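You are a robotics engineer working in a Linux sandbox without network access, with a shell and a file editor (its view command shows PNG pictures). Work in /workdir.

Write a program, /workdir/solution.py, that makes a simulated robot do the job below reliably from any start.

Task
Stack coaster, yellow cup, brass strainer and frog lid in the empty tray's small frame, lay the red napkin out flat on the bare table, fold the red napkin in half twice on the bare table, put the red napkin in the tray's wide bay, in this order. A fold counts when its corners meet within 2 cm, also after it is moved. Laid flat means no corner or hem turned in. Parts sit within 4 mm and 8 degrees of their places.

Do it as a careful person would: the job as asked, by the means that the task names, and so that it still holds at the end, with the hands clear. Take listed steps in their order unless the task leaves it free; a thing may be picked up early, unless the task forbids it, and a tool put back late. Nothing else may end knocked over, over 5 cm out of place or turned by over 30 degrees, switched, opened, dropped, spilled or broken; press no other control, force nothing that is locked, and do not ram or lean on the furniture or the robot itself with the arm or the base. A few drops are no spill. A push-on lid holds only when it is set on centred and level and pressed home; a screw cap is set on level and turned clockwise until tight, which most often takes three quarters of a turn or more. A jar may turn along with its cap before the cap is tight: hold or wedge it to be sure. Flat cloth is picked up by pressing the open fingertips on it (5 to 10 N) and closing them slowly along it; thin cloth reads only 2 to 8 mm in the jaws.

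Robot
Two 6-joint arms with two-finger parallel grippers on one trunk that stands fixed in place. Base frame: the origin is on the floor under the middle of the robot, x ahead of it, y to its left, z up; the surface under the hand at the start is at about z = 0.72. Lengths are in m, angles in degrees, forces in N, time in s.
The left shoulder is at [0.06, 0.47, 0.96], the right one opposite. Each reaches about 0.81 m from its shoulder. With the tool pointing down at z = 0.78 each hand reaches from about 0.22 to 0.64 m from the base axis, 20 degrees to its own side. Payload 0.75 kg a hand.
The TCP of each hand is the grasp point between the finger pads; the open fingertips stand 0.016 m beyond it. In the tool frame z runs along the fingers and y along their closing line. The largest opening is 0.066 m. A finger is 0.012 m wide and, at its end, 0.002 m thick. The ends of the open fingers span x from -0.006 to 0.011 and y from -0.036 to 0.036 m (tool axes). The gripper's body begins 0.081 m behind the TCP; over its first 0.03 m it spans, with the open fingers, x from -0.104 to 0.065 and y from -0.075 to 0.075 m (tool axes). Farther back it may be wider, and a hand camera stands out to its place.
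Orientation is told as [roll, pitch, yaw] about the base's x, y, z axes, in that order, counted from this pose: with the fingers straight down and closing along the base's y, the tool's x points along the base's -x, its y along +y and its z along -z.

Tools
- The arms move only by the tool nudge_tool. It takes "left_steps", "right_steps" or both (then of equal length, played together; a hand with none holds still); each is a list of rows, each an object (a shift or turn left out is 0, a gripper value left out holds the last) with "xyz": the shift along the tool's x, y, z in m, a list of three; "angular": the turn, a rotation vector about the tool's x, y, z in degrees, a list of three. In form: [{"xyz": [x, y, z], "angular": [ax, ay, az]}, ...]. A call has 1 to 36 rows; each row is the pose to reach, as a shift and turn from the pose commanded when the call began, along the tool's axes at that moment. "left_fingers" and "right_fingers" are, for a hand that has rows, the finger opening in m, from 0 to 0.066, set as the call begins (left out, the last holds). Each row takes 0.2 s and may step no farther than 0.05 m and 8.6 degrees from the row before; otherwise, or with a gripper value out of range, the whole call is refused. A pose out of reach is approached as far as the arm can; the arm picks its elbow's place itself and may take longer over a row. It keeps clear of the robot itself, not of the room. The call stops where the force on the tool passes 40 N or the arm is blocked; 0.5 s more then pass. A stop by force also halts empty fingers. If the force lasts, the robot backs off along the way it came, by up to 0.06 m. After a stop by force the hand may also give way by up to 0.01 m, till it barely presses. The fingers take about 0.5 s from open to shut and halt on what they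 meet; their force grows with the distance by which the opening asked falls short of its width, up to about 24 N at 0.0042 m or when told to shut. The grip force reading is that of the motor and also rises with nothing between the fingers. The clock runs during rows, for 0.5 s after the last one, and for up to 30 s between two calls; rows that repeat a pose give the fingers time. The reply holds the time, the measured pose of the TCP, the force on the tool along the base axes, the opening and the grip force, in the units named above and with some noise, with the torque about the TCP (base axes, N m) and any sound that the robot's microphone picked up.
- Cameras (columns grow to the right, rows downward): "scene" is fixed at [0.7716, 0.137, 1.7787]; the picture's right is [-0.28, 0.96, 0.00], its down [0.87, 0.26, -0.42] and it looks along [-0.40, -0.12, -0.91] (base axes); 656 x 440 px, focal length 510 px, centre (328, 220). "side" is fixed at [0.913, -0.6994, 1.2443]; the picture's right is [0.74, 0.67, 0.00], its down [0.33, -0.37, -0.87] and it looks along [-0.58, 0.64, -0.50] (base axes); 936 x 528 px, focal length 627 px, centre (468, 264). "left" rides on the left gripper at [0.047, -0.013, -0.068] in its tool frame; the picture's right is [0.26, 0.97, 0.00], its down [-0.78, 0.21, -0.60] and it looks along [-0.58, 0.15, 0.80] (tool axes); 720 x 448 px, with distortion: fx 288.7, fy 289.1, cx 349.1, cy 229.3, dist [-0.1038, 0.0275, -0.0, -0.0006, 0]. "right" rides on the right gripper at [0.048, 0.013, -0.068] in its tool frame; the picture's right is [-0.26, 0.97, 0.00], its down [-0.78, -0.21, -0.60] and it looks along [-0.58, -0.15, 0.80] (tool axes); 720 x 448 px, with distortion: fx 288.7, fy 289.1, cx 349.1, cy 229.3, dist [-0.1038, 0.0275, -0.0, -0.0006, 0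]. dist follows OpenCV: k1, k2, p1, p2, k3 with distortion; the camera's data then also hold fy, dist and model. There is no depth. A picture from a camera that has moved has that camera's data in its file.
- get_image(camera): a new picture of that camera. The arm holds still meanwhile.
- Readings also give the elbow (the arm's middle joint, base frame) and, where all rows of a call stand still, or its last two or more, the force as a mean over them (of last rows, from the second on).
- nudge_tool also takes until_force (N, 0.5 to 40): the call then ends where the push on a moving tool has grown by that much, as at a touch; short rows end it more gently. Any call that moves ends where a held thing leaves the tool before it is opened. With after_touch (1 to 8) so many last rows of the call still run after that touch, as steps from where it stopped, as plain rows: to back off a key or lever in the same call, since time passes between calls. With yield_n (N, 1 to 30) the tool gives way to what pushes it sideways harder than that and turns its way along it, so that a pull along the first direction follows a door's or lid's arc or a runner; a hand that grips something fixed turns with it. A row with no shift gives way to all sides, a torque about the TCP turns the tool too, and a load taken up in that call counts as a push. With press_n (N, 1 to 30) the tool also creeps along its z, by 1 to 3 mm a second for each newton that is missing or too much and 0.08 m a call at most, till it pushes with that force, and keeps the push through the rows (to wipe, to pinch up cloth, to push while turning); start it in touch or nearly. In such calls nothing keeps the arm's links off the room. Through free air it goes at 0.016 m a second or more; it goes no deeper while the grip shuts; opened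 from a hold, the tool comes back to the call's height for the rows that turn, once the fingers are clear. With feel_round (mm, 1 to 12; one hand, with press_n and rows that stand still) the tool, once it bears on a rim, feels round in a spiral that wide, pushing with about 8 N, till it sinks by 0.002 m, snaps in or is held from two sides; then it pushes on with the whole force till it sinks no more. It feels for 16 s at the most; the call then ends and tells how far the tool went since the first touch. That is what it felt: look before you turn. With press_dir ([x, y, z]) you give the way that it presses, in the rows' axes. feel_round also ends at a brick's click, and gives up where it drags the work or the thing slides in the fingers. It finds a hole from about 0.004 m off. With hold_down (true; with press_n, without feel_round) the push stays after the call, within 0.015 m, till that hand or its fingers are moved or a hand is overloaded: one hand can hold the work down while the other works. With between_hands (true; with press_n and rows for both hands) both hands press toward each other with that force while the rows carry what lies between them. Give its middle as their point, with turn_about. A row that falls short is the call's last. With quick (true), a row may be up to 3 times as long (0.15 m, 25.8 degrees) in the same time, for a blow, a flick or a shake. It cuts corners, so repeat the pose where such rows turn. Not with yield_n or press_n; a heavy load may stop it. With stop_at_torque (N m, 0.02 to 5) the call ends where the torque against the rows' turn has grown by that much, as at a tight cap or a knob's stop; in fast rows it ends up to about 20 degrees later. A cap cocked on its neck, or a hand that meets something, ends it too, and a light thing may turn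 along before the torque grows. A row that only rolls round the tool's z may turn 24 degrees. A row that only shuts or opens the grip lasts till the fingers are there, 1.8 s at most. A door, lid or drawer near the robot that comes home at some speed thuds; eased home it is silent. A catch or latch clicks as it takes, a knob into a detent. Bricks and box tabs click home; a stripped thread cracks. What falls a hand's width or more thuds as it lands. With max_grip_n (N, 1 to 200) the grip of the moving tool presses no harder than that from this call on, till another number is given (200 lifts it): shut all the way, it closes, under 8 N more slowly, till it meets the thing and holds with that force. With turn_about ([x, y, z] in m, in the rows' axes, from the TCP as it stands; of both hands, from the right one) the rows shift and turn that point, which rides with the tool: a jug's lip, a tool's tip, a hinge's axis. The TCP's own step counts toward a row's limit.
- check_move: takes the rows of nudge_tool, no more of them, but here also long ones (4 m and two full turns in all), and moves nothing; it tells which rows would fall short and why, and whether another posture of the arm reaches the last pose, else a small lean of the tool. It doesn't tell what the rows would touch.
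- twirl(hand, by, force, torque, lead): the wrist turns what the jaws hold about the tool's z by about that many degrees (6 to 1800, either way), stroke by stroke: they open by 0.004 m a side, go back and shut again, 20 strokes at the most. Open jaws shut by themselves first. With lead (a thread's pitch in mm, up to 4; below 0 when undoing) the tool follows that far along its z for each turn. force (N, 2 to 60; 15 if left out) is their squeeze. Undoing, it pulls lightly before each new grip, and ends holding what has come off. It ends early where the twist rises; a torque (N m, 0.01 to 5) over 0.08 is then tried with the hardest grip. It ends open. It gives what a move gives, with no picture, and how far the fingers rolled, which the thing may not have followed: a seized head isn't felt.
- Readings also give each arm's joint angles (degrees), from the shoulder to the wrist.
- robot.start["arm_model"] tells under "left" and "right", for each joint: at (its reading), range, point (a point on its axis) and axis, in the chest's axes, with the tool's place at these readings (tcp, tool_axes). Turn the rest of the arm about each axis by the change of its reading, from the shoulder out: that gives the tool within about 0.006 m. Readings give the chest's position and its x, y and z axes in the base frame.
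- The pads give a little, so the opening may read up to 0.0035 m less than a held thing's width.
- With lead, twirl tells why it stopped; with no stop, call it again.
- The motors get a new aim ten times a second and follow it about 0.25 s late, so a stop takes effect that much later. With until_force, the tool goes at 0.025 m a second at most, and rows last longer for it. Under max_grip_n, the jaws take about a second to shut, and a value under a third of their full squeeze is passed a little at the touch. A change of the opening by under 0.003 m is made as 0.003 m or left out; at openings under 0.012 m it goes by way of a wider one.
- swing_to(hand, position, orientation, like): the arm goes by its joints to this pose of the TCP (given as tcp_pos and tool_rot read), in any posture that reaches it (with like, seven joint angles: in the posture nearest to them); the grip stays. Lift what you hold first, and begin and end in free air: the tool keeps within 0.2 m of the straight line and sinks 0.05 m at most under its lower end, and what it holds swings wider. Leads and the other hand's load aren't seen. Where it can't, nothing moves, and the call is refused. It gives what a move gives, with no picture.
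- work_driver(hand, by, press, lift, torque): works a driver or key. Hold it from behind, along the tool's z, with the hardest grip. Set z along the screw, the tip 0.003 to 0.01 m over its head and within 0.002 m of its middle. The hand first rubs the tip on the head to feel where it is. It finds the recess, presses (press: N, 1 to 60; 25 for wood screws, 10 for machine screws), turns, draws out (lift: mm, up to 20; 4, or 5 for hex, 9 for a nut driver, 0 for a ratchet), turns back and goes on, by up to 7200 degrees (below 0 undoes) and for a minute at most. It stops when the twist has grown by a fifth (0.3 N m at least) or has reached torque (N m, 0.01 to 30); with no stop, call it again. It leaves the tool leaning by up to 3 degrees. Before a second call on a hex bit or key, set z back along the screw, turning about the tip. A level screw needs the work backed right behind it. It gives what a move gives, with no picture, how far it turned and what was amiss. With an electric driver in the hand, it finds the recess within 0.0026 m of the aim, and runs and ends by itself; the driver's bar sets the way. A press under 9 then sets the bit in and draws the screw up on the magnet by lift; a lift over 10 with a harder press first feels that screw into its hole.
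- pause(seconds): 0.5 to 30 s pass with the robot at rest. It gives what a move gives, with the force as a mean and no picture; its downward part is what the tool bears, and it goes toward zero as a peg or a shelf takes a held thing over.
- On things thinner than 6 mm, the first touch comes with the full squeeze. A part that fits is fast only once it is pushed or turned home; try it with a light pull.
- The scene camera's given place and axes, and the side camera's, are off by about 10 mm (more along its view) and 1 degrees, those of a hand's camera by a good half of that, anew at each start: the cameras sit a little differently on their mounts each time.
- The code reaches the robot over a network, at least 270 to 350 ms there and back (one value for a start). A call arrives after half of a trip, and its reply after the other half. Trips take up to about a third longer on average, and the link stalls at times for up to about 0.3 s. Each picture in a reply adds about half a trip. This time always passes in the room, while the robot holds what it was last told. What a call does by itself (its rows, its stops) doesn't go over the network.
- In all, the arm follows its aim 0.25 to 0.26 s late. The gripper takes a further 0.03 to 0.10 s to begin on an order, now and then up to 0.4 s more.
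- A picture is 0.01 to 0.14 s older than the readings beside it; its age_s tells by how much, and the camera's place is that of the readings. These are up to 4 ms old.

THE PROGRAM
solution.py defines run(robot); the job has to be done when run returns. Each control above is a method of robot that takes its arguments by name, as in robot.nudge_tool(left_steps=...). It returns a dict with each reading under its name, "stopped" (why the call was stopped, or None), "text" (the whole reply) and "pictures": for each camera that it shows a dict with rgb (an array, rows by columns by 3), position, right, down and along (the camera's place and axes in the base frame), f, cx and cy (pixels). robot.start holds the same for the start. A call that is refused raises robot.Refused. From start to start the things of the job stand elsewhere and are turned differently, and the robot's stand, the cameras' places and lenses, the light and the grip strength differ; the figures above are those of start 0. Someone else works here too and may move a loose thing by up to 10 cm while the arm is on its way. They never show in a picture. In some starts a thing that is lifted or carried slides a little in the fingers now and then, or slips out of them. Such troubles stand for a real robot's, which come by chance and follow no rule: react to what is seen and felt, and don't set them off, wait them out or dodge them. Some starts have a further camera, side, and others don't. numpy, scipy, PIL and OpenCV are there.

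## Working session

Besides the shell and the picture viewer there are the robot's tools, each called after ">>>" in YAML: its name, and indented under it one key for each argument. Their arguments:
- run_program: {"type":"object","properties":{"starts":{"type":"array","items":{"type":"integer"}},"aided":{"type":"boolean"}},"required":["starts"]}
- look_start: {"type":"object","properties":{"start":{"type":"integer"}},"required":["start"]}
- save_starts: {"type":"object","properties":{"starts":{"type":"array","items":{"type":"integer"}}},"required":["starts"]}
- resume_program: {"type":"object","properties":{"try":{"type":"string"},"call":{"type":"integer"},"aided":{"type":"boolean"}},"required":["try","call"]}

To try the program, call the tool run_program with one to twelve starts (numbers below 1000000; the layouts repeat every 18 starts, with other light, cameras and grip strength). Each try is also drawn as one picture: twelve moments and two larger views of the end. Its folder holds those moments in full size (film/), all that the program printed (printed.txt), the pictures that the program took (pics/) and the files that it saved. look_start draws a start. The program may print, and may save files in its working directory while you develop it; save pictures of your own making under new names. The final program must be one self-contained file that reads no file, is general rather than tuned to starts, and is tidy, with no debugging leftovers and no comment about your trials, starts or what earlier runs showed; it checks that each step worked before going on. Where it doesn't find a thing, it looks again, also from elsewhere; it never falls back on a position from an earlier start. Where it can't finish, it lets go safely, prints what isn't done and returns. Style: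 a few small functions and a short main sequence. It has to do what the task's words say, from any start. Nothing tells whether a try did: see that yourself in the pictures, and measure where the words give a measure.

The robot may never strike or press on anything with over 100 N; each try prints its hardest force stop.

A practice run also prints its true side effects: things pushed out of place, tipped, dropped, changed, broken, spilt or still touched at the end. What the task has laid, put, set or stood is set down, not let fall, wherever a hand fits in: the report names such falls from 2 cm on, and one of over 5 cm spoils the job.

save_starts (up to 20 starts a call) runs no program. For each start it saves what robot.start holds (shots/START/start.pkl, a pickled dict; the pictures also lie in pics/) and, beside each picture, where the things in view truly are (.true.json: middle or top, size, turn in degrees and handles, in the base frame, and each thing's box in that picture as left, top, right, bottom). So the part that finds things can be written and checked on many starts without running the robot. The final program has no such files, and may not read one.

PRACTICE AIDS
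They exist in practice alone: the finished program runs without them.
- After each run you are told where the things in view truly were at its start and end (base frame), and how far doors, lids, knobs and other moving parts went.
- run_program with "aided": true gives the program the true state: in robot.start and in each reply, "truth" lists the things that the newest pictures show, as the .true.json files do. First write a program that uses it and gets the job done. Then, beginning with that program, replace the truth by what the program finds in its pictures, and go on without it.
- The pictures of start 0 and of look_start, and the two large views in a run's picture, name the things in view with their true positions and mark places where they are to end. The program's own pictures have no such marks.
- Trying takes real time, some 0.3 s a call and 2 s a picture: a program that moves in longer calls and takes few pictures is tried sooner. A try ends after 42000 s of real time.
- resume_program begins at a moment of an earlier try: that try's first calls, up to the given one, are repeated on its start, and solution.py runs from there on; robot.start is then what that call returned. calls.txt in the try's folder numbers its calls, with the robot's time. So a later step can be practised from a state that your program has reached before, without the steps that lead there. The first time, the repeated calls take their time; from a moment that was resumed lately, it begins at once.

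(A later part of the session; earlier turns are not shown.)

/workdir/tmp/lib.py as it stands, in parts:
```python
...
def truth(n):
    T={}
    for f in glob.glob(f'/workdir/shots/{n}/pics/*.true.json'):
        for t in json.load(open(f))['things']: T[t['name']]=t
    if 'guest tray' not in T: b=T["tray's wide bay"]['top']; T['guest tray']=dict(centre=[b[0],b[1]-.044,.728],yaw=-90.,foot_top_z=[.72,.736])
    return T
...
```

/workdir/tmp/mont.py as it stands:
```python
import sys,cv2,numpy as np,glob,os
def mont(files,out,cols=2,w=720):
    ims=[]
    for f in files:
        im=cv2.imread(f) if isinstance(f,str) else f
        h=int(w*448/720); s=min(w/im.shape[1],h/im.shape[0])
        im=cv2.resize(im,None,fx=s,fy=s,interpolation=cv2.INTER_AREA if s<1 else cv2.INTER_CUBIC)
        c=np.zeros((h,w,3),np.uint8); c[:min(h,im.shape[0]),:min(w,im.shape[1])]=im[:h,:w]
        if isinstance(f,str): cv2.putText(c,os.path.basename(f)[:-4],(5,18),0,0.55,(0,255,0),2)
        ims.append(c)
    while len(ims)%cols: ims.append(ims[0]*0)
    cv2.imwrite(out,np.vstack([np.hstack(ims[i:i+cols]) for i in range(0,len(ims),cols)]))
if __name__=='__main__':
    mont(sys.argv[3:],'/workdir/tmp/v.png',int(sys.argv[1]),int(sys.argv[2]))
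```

>>> resume_program:
  try: "runs/167_start77"
  call: 193
  aided: true

```text
start 77: the program ran to its end; ended at 383 s after 21 calls; force stops 0; side effects: guest napkin is still touched; picture: runs/175_start77/film.png
truly, at the start (base frame, m): wooden coaster middle [0.535, 0.364, 0.728], turned 6.0 degrees; yellow guest cup middle [0.655, 0.22, 0.745], turned 102.0 degrees; brass strainer middle [0.438, 0.171, 0.736], turned 28.0 degrees; frog lid middle [0.332, 0.219, 0.737], turned -62.0 degrees; red napkin middle [0.416, -0.261, 0.738], its own corners [[0.35, -0.178, 0.749], [0.328, -0.314, 0.748], [0.483, -0.345, 0.725], [0.498, -0.195, 0.73]], 31% lying open; bare table top [0.493, 0.14, 0.72], turned -90.0 degrees; tray's wide bay top [0.385, 0.464, 0.726], turned -90.0 degrees; guest tray middle [0.385, 0.42, 0.728], turned -90.0 degrees; bamboo dish middle [0.419, -0.262, 0.731], turned -97.0 degrees; spare wooden slat middle [0.692, 0.485, 0.886], turned -90.0 degrees; white tea cup middle [0.702, 0.558, 0.872], turned 145.0 degrees; purple-banded tea cup middle [0.665, 0.635, 0.876], turned 171.0 degrees; white-rimmed tasting cup middle [0.795, 0.253, 0.754], turned -160.0 degrees
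truly, at the end (base frame, m): wooden coaster middle [0.385, 0.326, 0.734], turned 90.0 degrees; yellow guest cup middle [0.386, 0.325, 0.765], turned 50.0 degrees; brass strainer middle [0.385, 0.324, 0.784], turned 41.0 degrees; frog lid middle [0.385, 0.323, 0.811], turned -25.0 degrees; red napkin middle [0.405, 0.026, 0.724], its own corners [[0.535, 0.161, 0.731], [0.269, 0.158, 0.724], [0.28, -0.115, 0.726], [0.499, -0.068, 0.755]], 90% lying open; bare table top [0.493, 0.14, 0.72], turned -90.0 degrees; tray's wide bay top [0.385, 0.464, 0.726], turned -90.0 degrees; bamboo dish middle [0.419, -0.262, 0.731], turned -97.0 degrees; moss-glazed tasting cup middle [0.799, 0.069, 0.754], turned 150.0 degrees; wooden tea tray middle [0.815, 0.115, 0.73], turned -91.0 degrees; white-rimmed tasting cup middle [0.795, 0.253, 0.754], turned -160.0 degrees; black tasting cup middle [0.824, -0.03, 0.756], turned 125.0 degrees; pitted tasting cup middle [0.827, 0.157, 0.756], turned 175.0 degrees; tea serving jug middle [0.813, -0.169, 0.764], turned -130.0 degrees; guest tray middle [0.385, 0.42, 0.728], turned -90.0 degrees; gift box middle [0.62, -0.43, 0.768], turned -85.0 degrees
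```

```bash
cd /workdir; for r in $(ls runs | tail -2); do grep RES runs/$r/dev.txt | cut -c1-260; done; python3 tmp/mont.py 4 400 $(for r in $(ls runs | tail -2); do ls runs/$r/pics/*.png | grep -E 'left|right' | awk -F/ '$4+0>=225' | head -4; done)
```

```text
RES Q dict(slope=30)
RES corners [[267, 160, 4], [534, 182, 5], [281, -110, 6], [544, -91, 3]]
RES scoop l [-11.9, 1.6, 1.5] ([-3.6, 8.4, 1.6], [[0, -1, 0]]) ([7.2, 13.1, 1.6], [[4, -13, 1]])
RES   w 0.0 tip [44, 0, 28] moved [[2, -14, 7]] in [[-16, 30, -19]] [82, 57, -38]
RES scoop r [-12.5, -0.5, -0.5] ([-4.4, -6.3, -0.3], [[0, 4, 0]]) ([7.7, -9.5, -0.4], [[1, 19, 1]])
RES   w 0.0 tip [43, 1, 27] moved [[1, 11, 4]] in [[-18, -34, -19]] [71, 59, -26]
RES Trouble no cloth
RES Q dict(slope=40)
RES corners [[267, 160, 4], [534, 182, 5], [281, -110, 6], [544, -91, 3]]
RES scoop l [-10.8, 0.4, 1.5] ([-4.5, 7.9, 1.6], [[0, 0, 0]]) ([6.9, 13.0, 1.9], [[2, -13, 5]])
RES   w 0.0 tip [48, 1, 25] moved [[1, -16, 6]] in [[-14, 33, -16]] [71, 51, -26]
RES scoop r [-12.5, -0.5, 0.0] ([-5.7, -6.4, 0.1], [[0, 0, 2]]) ([7.6, -10.2, -0.0], [[-3, 5, 13]])
RES   w 0.0 tip [47, 0, 23] moved [[-45, 28, 32]] in [[26, 0, -17]] [59, 55, -15]
RES Trouble no cloth
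```

View /workdir/tmp/v.png

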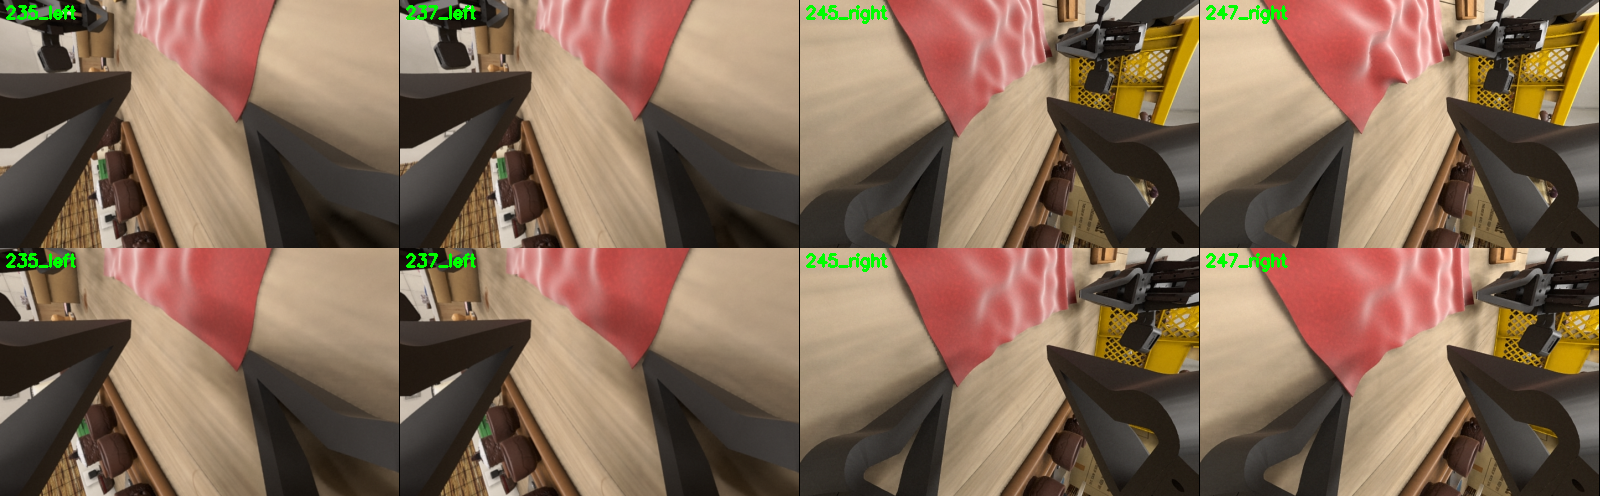

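```bash
cd /workdir
python3 - <<'E'
import sys; sys.path.insert(0,'tmp')
from lib import *
for n in (0,2,5,9,12,17):
    T=truth(n); print(n,T['guest tray']['centre'],T['bamboo dish']['centre'],T.get('bare table'))
print(truth(0)['red napkin'])
E
```

```text
0 [0.385, 0.32, 0.728] [0.401, -0.297, 0.731] {'name': 'bare table', 'top': [0.493, 0.04, 0.72], 'size': [0.58, 0.476], 'yaw': -90.0}
2 [0.485, 0.37, 0.728] [0.53, -0.273, 0.731] {'name': 'bare table', 'top': [0.593, 0.09, 0.72], 'size': [0.58, 0.476], 'yaw': -90.0}
5 [0.385, 0.42, 0.728] [0.419, -0.262, 0.731] {'name': 'bare table', 'top': [0.493, 0.14, 0.72], 'size': [0.58, 0.476], 'yaw': -90.0}
9 [0.385, 0.22, 0.728] [0.458, -0.387, 0.731] {'name': 'bare table', 'top': [0.493, -0.06, 0.72], 'size': [0.58, 0.476], 'yaw': -90.0}
12 [0.485, 0.42, 0.728] [0.609, -0.19, 0.731] {'name': 'bare table', 'top': [0.593, 0.14, 0.72], 'size': [0.58, 0.476], 'yaw': -90.0}
17 [0.335, 0.37, 0.728] [0.325, -0.312, 0.731] {'name': 'bare table', 'top': [0.443, 0.09, 0.72], 'size': [0.58, 0.476], 'yaw': -90.0}
{'name': 'red napkin', 'centre': [0.399, -0.296, 0.738], 'corners': [[0.481, -0.365, 0.725], [0.466, -0.215, 0.73], [0.32, -0.225, 0.735], [0.323, -0.365, 0.748]], 'top_z': 0.766, 'own_corners': [[0.318, -0.228, 0.749], [0.323, -0.365, 0.748], [0.481, -0.365, 0.725], [0.466, -0.215, 0.73]], 'lies_open': 0.31}
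```

```bash
cd /workdir && sed -n 1,110p bak/h_fold_cfold.py; for d in runs/131_*; do echo $d; grep -h -E 'RES (laid|F1|once|fold|  ?free| ?c)' $d/dev.txt | head -8 | cut -c1-200; done
```

```text
# ---------------------------------------------------------------- folding the napkin
P = {}


class Strip:
    """A frame along the open edge of the once folded napkin, from near to far; mirrored if side is -1."""

    def __init__(self, origin, yaw, side):
        self.origin, self.yaw, self.side = at_height(origin, 0), yaw, side
        self.along, self.across = toward(yaw), toward(self.heading(90))

    def heading(self, yaw):
        return self.yaw + self.side * yaw

    def at(self, along, across, height=0.0):
        return self.origin + self.along * along + self.across * across + UP * height

    def arms(self, rig):
        """The arm on the open side and the arm on the crease's side."""
        return rig.arms[::self.side]

    def local(self, points):
        return (points - self.origin) @ np.c_[self.along, self.across]


def plan_strip(rig):
    """The place for the first fold from which the hands reach all further steps most easily."""
    def cost(strip):
        opener, creaser = strip.arms(rig)
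        reaches = [(opener, .255, -.15, .63, .75), (opener, .255, -.014, .55, .71), (opener, .134, .08, .47, .58),
                   (creaser, .014, .055, .63, .765), (creaser, .014, -.014, .55, .71), (creaser, .134, -.226, .47, .58)]
        return sum((max(0, norm((strip.at(along, across) - arm.shoulder)[:2]) - easy) / (hard - easy)) ** 3
                   for arm, along, across, easy, hard in reaches) + (strip.yaw / 150) ** 2 - strip.side / 15

    def fits(strip):
        edges = [[strip.at(along, across) for along in np.linspace(0, SIDE, 9)] for across in (0, -.126, .055)]
        tops = [rig.room.top_near(point, margin) for edge, margin in zip(edges, (.035, .043, .005)) for point in edge]
        return (min(edges[0][0][0], edges[1][0][0]) > max(rig.room.edge + .018, .265) and max(tops) == TABLE
                and middle_grips(rig, strip, np.array(edges)[:2, 3:6:2])[1] < .0005)

    strips = [Strip([x, y], yaw, side) for x in rig.room.edge + np.arange(.02, .11, .01) for yaw in range(-30, 31, 5)
              for y in np.arange(DISH.place[1] + .1, TRAY.place[1] - .16, .01) for side in (1, -1)]
    strip = next(filter(fits, sorted(strips, key=cost)), None)
    if strip is None:
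        raise Trouble("no room on the table to fold the napkin")
    return strip


def hang_and_land(rig, start, strip):
    """Lifts the held hem, turns it to the strip and draws the napkin's lower half onto the table there."""
    middle, yaw = strip.at(SIDE / 2, 0), strip.heading(-90)
    first, last = start + [.05, 0, 0], middle - toward(yaw) * .06
    turning = [hem(rig, first + (last - first) * [share, share ** 2, 0], yaw * share, 0, .29)
               for share in np.linspace(1 / 6, 1, 6)]
    rig.steer(lifted(now(rig.arms), .04), hem(rig, start, 0, .03, .18), *turning, give=(0.002, 15, 20, 15), free=False)
    rig.steer(hem(rig, middle, yaw, -.055, .27, half=HOLD + P.get('pull', .007)), give=(0.001, 15, 20, 15), speed=0.05, free=False)
    half = norm(rig.left.tip - rig.right.tip) / 2 - P.get('slack', 0)
    rig.steer(*[hem(rig, middle, yaw, *station, half) for station in ((-.05, .245, 10), (0, .22, 10), (.07, .195, -20))],
              give=(0.001, 15, 20, 15), speed=0.1)
    return half


def lower_corners(rig, guesses, within):
    """The corners that lie on the table under the hands, each from the nearest camera that shows it."""
    views, found = [rig.look(arm) for arm in (*rig.arms, None)], []
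    for guess in guesses:
        tips = (Outline(view, guess, within + .03, .002).tip_near(guess, within, span=16, widest=115)
                for view in sorted(views, key=lambda view: norm(view.pose[:3, 3] - guess)))
        found.append(next(filter(None, tips), [guess])[0])
    return np.array(found)


def fold_once(rig, corners):
    """Folds the flat napkin in half and returns the strip's frame."""
    strip, yaw = plan_strip(rig), heading(corners[0] - corners[1]) - 90
    if not pinch_corners(rig, {rig.left: (corners[0], yaw - 45), rig.right: (corners[1], yaw + 45)}):
        return None
    half = hang_and_land(rig, corners[:2].mean(0), strip)
    ends = [strip.at(SIDE, 0), strip.origin][::strip.side]
    for within, way in ((.06, [(.09, .18, 0), (.153, .097, 10), (.133, .105, 10)]), (.06, [(.093, .095, 0), (.05, .068, -15)]),
                        (.025, [(.031, .043, 0), (P.get('s1', .012), P.get('z1', .014), 10)])):
        ends = lower_corners(rig, ends, within)
        rig.steer(*[hem(rig, ends.mean(0), heading(ends[0] - ends[1]) - 90, *station, half) for station in way],
                  give=(.006 * (within > .05), 15, 20, 15), speed=within + .01)
    let_go(rig, rig.arms)
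    far, near = ends[::strip.side]
    return Strip(near, heading(far - near), strip.side)


def long_side(rig, strip, sign, along):
    """The rim of the open side (sign 1) or of the crease (-1) in the strip's frame, as the hand on that side sees it."""
    arm = strip.arms(rig)[sign < 0]
    park(rig, [strip.arms(rig)[sign > 0]])
    rig.travel({arm: aimed(strip.at(along, sign * .055 - .065), strip.heading(-90 * sign), 0, .09)}, over=.07, grip=.06)
    outline = Outline(rig.look(arm), strip.at(along, -.065), .12, .0035 - .0015 * sign)
    rim = strip.local(outline.rim[outline.real])
    return rim[sign * (rim[:, 1] + .065) > .025]


def rim_points(strip, rim, middle, spread):
    """Two points on a long side's rim, this far either way from a place along it."""
    near = rim[np.abs(rim[:, 0] - middle) < spread + .008]
    if len(near) < 40:
        raise Trouble("the folded napkin is not where it was laid")
    line = np.polyfit(*near.T, 1)
    return np.array([strip.at(along, np.polyval(line, along), .002) for along in (middle - spread, middle + spread)])


runs/131_start36
RES  close [('r', 2, [-2, -2, 2], 100)]
RES  close [('l', 1, [-2, 0, 2], -7)]
RES laid [268, 251, 252, 268] [359, 374] true [270. 257. 260. 272.] [384. 365.] (0.89, 0.737) [[-2, -7], [4, 0], [-4, -1], [-5, -5]]
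RES  close [('l', 1, [-1, -3, 2], -42), ('r', 2, [0, 1, -2], 53)]
RES F1 (bottom, top-bottom) near [0, 5, 1] [0, 1, 16] far [270, 3, 1] [-16, -8, 1] 12
RES  corner [-27, 35] [[-25, -15, 1], [-24, -69, 2], [0, 2, 1], [-12, -17, 1]]
RES  corner [9, 14] [[-196, 71, -23], [-160, 55, 1], [0, -2, 13], [-19, -8, 6]]
runs/131_start37
RES  close [('r', 2, [3, -1, 2], 89)]
RES  close [('l', 1, [3, 0, 2], -4)]
RES laid [269, 251, 250, 271] [364, 372] true [272. 265. 261. 275.] [388. 371.] (0.94, 0.734) [[0, -7], [10, 8], [-1, 2], [-3, -2]]
RES  close [('l', 1, [3, -4, 2], -40), ('r', 2, [6, 1, -6], 60)]
RES F1 (bottom, top-bottom) near [-1, 5, 1] [13, 15, 7] far [272, 6, 1] [-5, -17, 1] 10
RES  corner [12, 7] [[-23, 2, 1], [-34, -48, 2], [0, 0, 1], [-11, 3, 2]]
RES  corner [10, 10] [[-18, -3, 11], [-74, -69, 1], [0, 0, 5], [-8, -9, 8]]
runs/131_start38
RES  close [('r', 2, [0, 1, 2], 106)]
RES  close [('l', 1, [0, -1, 2], -1)]
RES laid [272, 259, 265, 268] [374, 378] true [274. 262. 267. 273.] [383. 378.] (0.94, 0.731) [[-3, -3], [-1, 0], [-3, 2], [-4, -3]]
RES  close [('l', 1, [2, -2, -2], -43), ('r', 2, [4, 2, -8], 54)]
RES F1 (bottom, top-bottom) near [-2, 2, 1] [18, 6, 0] far [267, 43, 1] [13, -42, 0] 9
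runs/131_start39
RES  close [('r', 1, [2, -1, 2], 29)]
RES  close [('r', 1, [4, 0, 2], 53)]
RES  close [('r', 1, [4, 0, 2], 54)]
RES  close [('l', 0, [3, -2, -1], -38)]
RES laid [264, 257, 259, 268] [375, 366] true [261. 263. 272. 261.] [375. 373.] (0.94, 0.739) [[-7, -4], [4, 0], [0, 3], [-3, -1]]
RES  close [('l', 0, [-2, -8, -16], -30), ('r', 1, [2, 2, 2], 37)]
RES fold_once Trouble no clear way for the arms
runs/131_start40
RES  close [('r', 2, [1, 0, 2], 98)]
RES  close [('l', 1, [2, 2, 2], -1)]
RES  close [('r', 2, [8, -3, -9], 58)]
RES  close [('l', 1, [1, -2, 2], 1)]
RES  close [('r', 2, [5, -4, -18], 72)]
RES  close [('l', 1, [2, -2, -6], -22)]
RES  close [('r', 2, [5, -2, -14], 75)]
RES  close [('l', 1, [3, -2, -8], -34)]
runs/131_start41
RES  close [('r', 2, [2, -1, 2], 97)]
RES  close [('r', 1, [3, -1, 2], 34)]
RES  close [('l', 0, [2, -2, 0], -83)]
RES laid [257, 261, 275, 269] [380, 370] true [264. 279. 272. 257.] [382. 376.] (0.93, 0.738) [[1, -5], [8, -1], [4, 1], [1, -2]]
RES  close [('l', 0, [2, -6, -15], -52), ('r', 1, [4, 1, 2], 44)]
RES F1 (bottom, top-bottom) near [-4, 8, 4] [19, 4, -3] far [261, -3, 0] [14, -11, 28] -10
RES  corner [4, -1] [[-1, 2, 1], [-24, 25, 1], [-17, 15, 3], [-10, 0, 18]]
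RES  corner [2, 15] [[0, 4, 5], [-174, -80, 3], [-15, 7, 5], [-213, -10, 1]]
runs/131_start42
RES  close [('r', 2, [-2, -2, 2], 114)]
RES  close [('l', 1, [0, -1, 2], -14)]
RES laid [270, 263, 248, 272] [364, 380] true [276. 270. 254. 276.] [390. 371.] (0.91, 0.742) [[3, -5], [6, 2], [0, 2], [-3, -1]]
RES  close [('l', 1, [2, -2, -1], -43), ('r', 2, [3, 0, -4], 51)]
RES F1 (bottom, top-bottom) near [-2, 5, 1] [11, 11, 10] far [274, 3, 1] [-8, -11, 1] -3
RES  corner [-21, 31] [[-28, 1, 1], [-20, -46, 5], [1, 3, 1], [-13, 1, 2]]
RES  corner [0, 22] [[-181, 84, 4], [-149, 60, 3], [3, -1, 10], [-10, -4, 18]]
runs/131_start45
runs/131_start47
RES  close None
RES  close None
RES  close None
RES  close None
runs/131_start48
RES  close [('r', 1, [-4, 2, 2], 51)]
RES  close [('l', 0, [-39, 98, 2], -40)]
RES  close [('r', 1, [-5, 3, 2], 72)]
RES  close [('l', 3, [-56, 6, 2], -24)]
RES  close [('r', 1, [-6, 3, 2], 96)]
RES  close [('l', 3, [-52, 30, 3], -37)]
runs/131_start52
RES  close [('r', 2, [-5, -2, 2], 95)]
RES  close [('r', 1, [-3, -1, 2], 26)]
RES  close [('l', 0, [0, -2, -3], -73)]
RES laid [266, 254, 264, 270] [378, 367] true [262. 269. 274. 272.] [385. 376.] (0.95, 0.731) [[4, -4], [-1, 4], [-6, -4], [-2, -8]]
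RES  close [('l', 0, [2, -3, -6], -48), ('r', 1, [-1, 0, 2], 44)]
RES F1 (bottom, top-bottom) near [3, 2, 1] [16, 6, 12] far [276, 31, 1] [5, -36, 7] 1
RES  corner [-5, -6] [[-8, -14, 1], [-10, -3, 7], [-10, 14, 3], [-29, 31, 8]]
RES  corner [-2, -5] [[0, -5, 2], [0, 3, 11], [-2, 9, 9], [-29, 17, 16]]
runs/131_start53
RES  close [('r', 2, [-3, -3, 2], 91)]
RES  close [('l', 1, [0, 0, 2], -10)]
RES laid [268, 245, 263, 273] [365, 377] true [271. 255. 268. 275.] [385. 370.] (0.89, 0.736) [[-1, -7], [3, 4], [-3, 0], [-4, -2]]
RES  close [('l', 1, [1, -2, 2], -40), ('r', 2, [1, 2, -8], 57)]
RES F1 (bottom, top-bottom) near [0, 6, 1] [-5, 16, 13] far [230, -8, 2] [43, 4, -1] 6
RES  corner [-8, 14] [[-15, -9, 6], [-16, -15, 7], [2, -1, 1], [-43, 14, 6]]
RES  corner [11, 20] [[-23, -2, 11], [-39, -7, 16], [-6, -4, 29], [-57, 34, 8]]
```

```bash
cd /workdir; cat build.sh; wc -l src/*.py; ls dev bak
```

```text
#!/bin/sh
# usage: build.sh [dev main]; without argument: the final program
cd /workdir
if [ -n "$1" ]; then cat src/*.py dev/hooks.py "$@" > solution.py; else cat src/*.py > solution.py; fi
python3 -m py_compile solution.py && wc -l solution.py
  103 src/a_base.py
   90 src/b1_room.py
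  255 src/b2_robot.py
  270 src/c_vision.py
  156 src/d_survey.py
  206 src/e_stack.py
  129 src/f_cloth.py
  160 src/g_lay.py
  296 src/h_fold.py
   29 src/i_main.py
 1694 total
bak:
g_lay_NL.py
h_fold_A.py
h_fold_B.py
h_fold_cfold.py
src_068
src_074
src_096
src_099
src_111
src_122
src_131
src_159
src_166

dev:
cam.py
col.py
fit0.py
fit1.py
fit2.py
fric.py
hooks.py
kin.py
log1.py
log2.py
pt.py
q.txt
sfm.py
st.py
t1.py
var.py
x1.py
x10.py
x11.py
x12.py
x13.py
x14.py
x15.py
x2.py
x20.py
x21.py
x22.py
x23.py
x24.py
x25.py
x26.py
x27.py
x3.py
x30.py
x31.py
x4.py
x5.py
x6.py
x7.py
x8.py
x9.py
```

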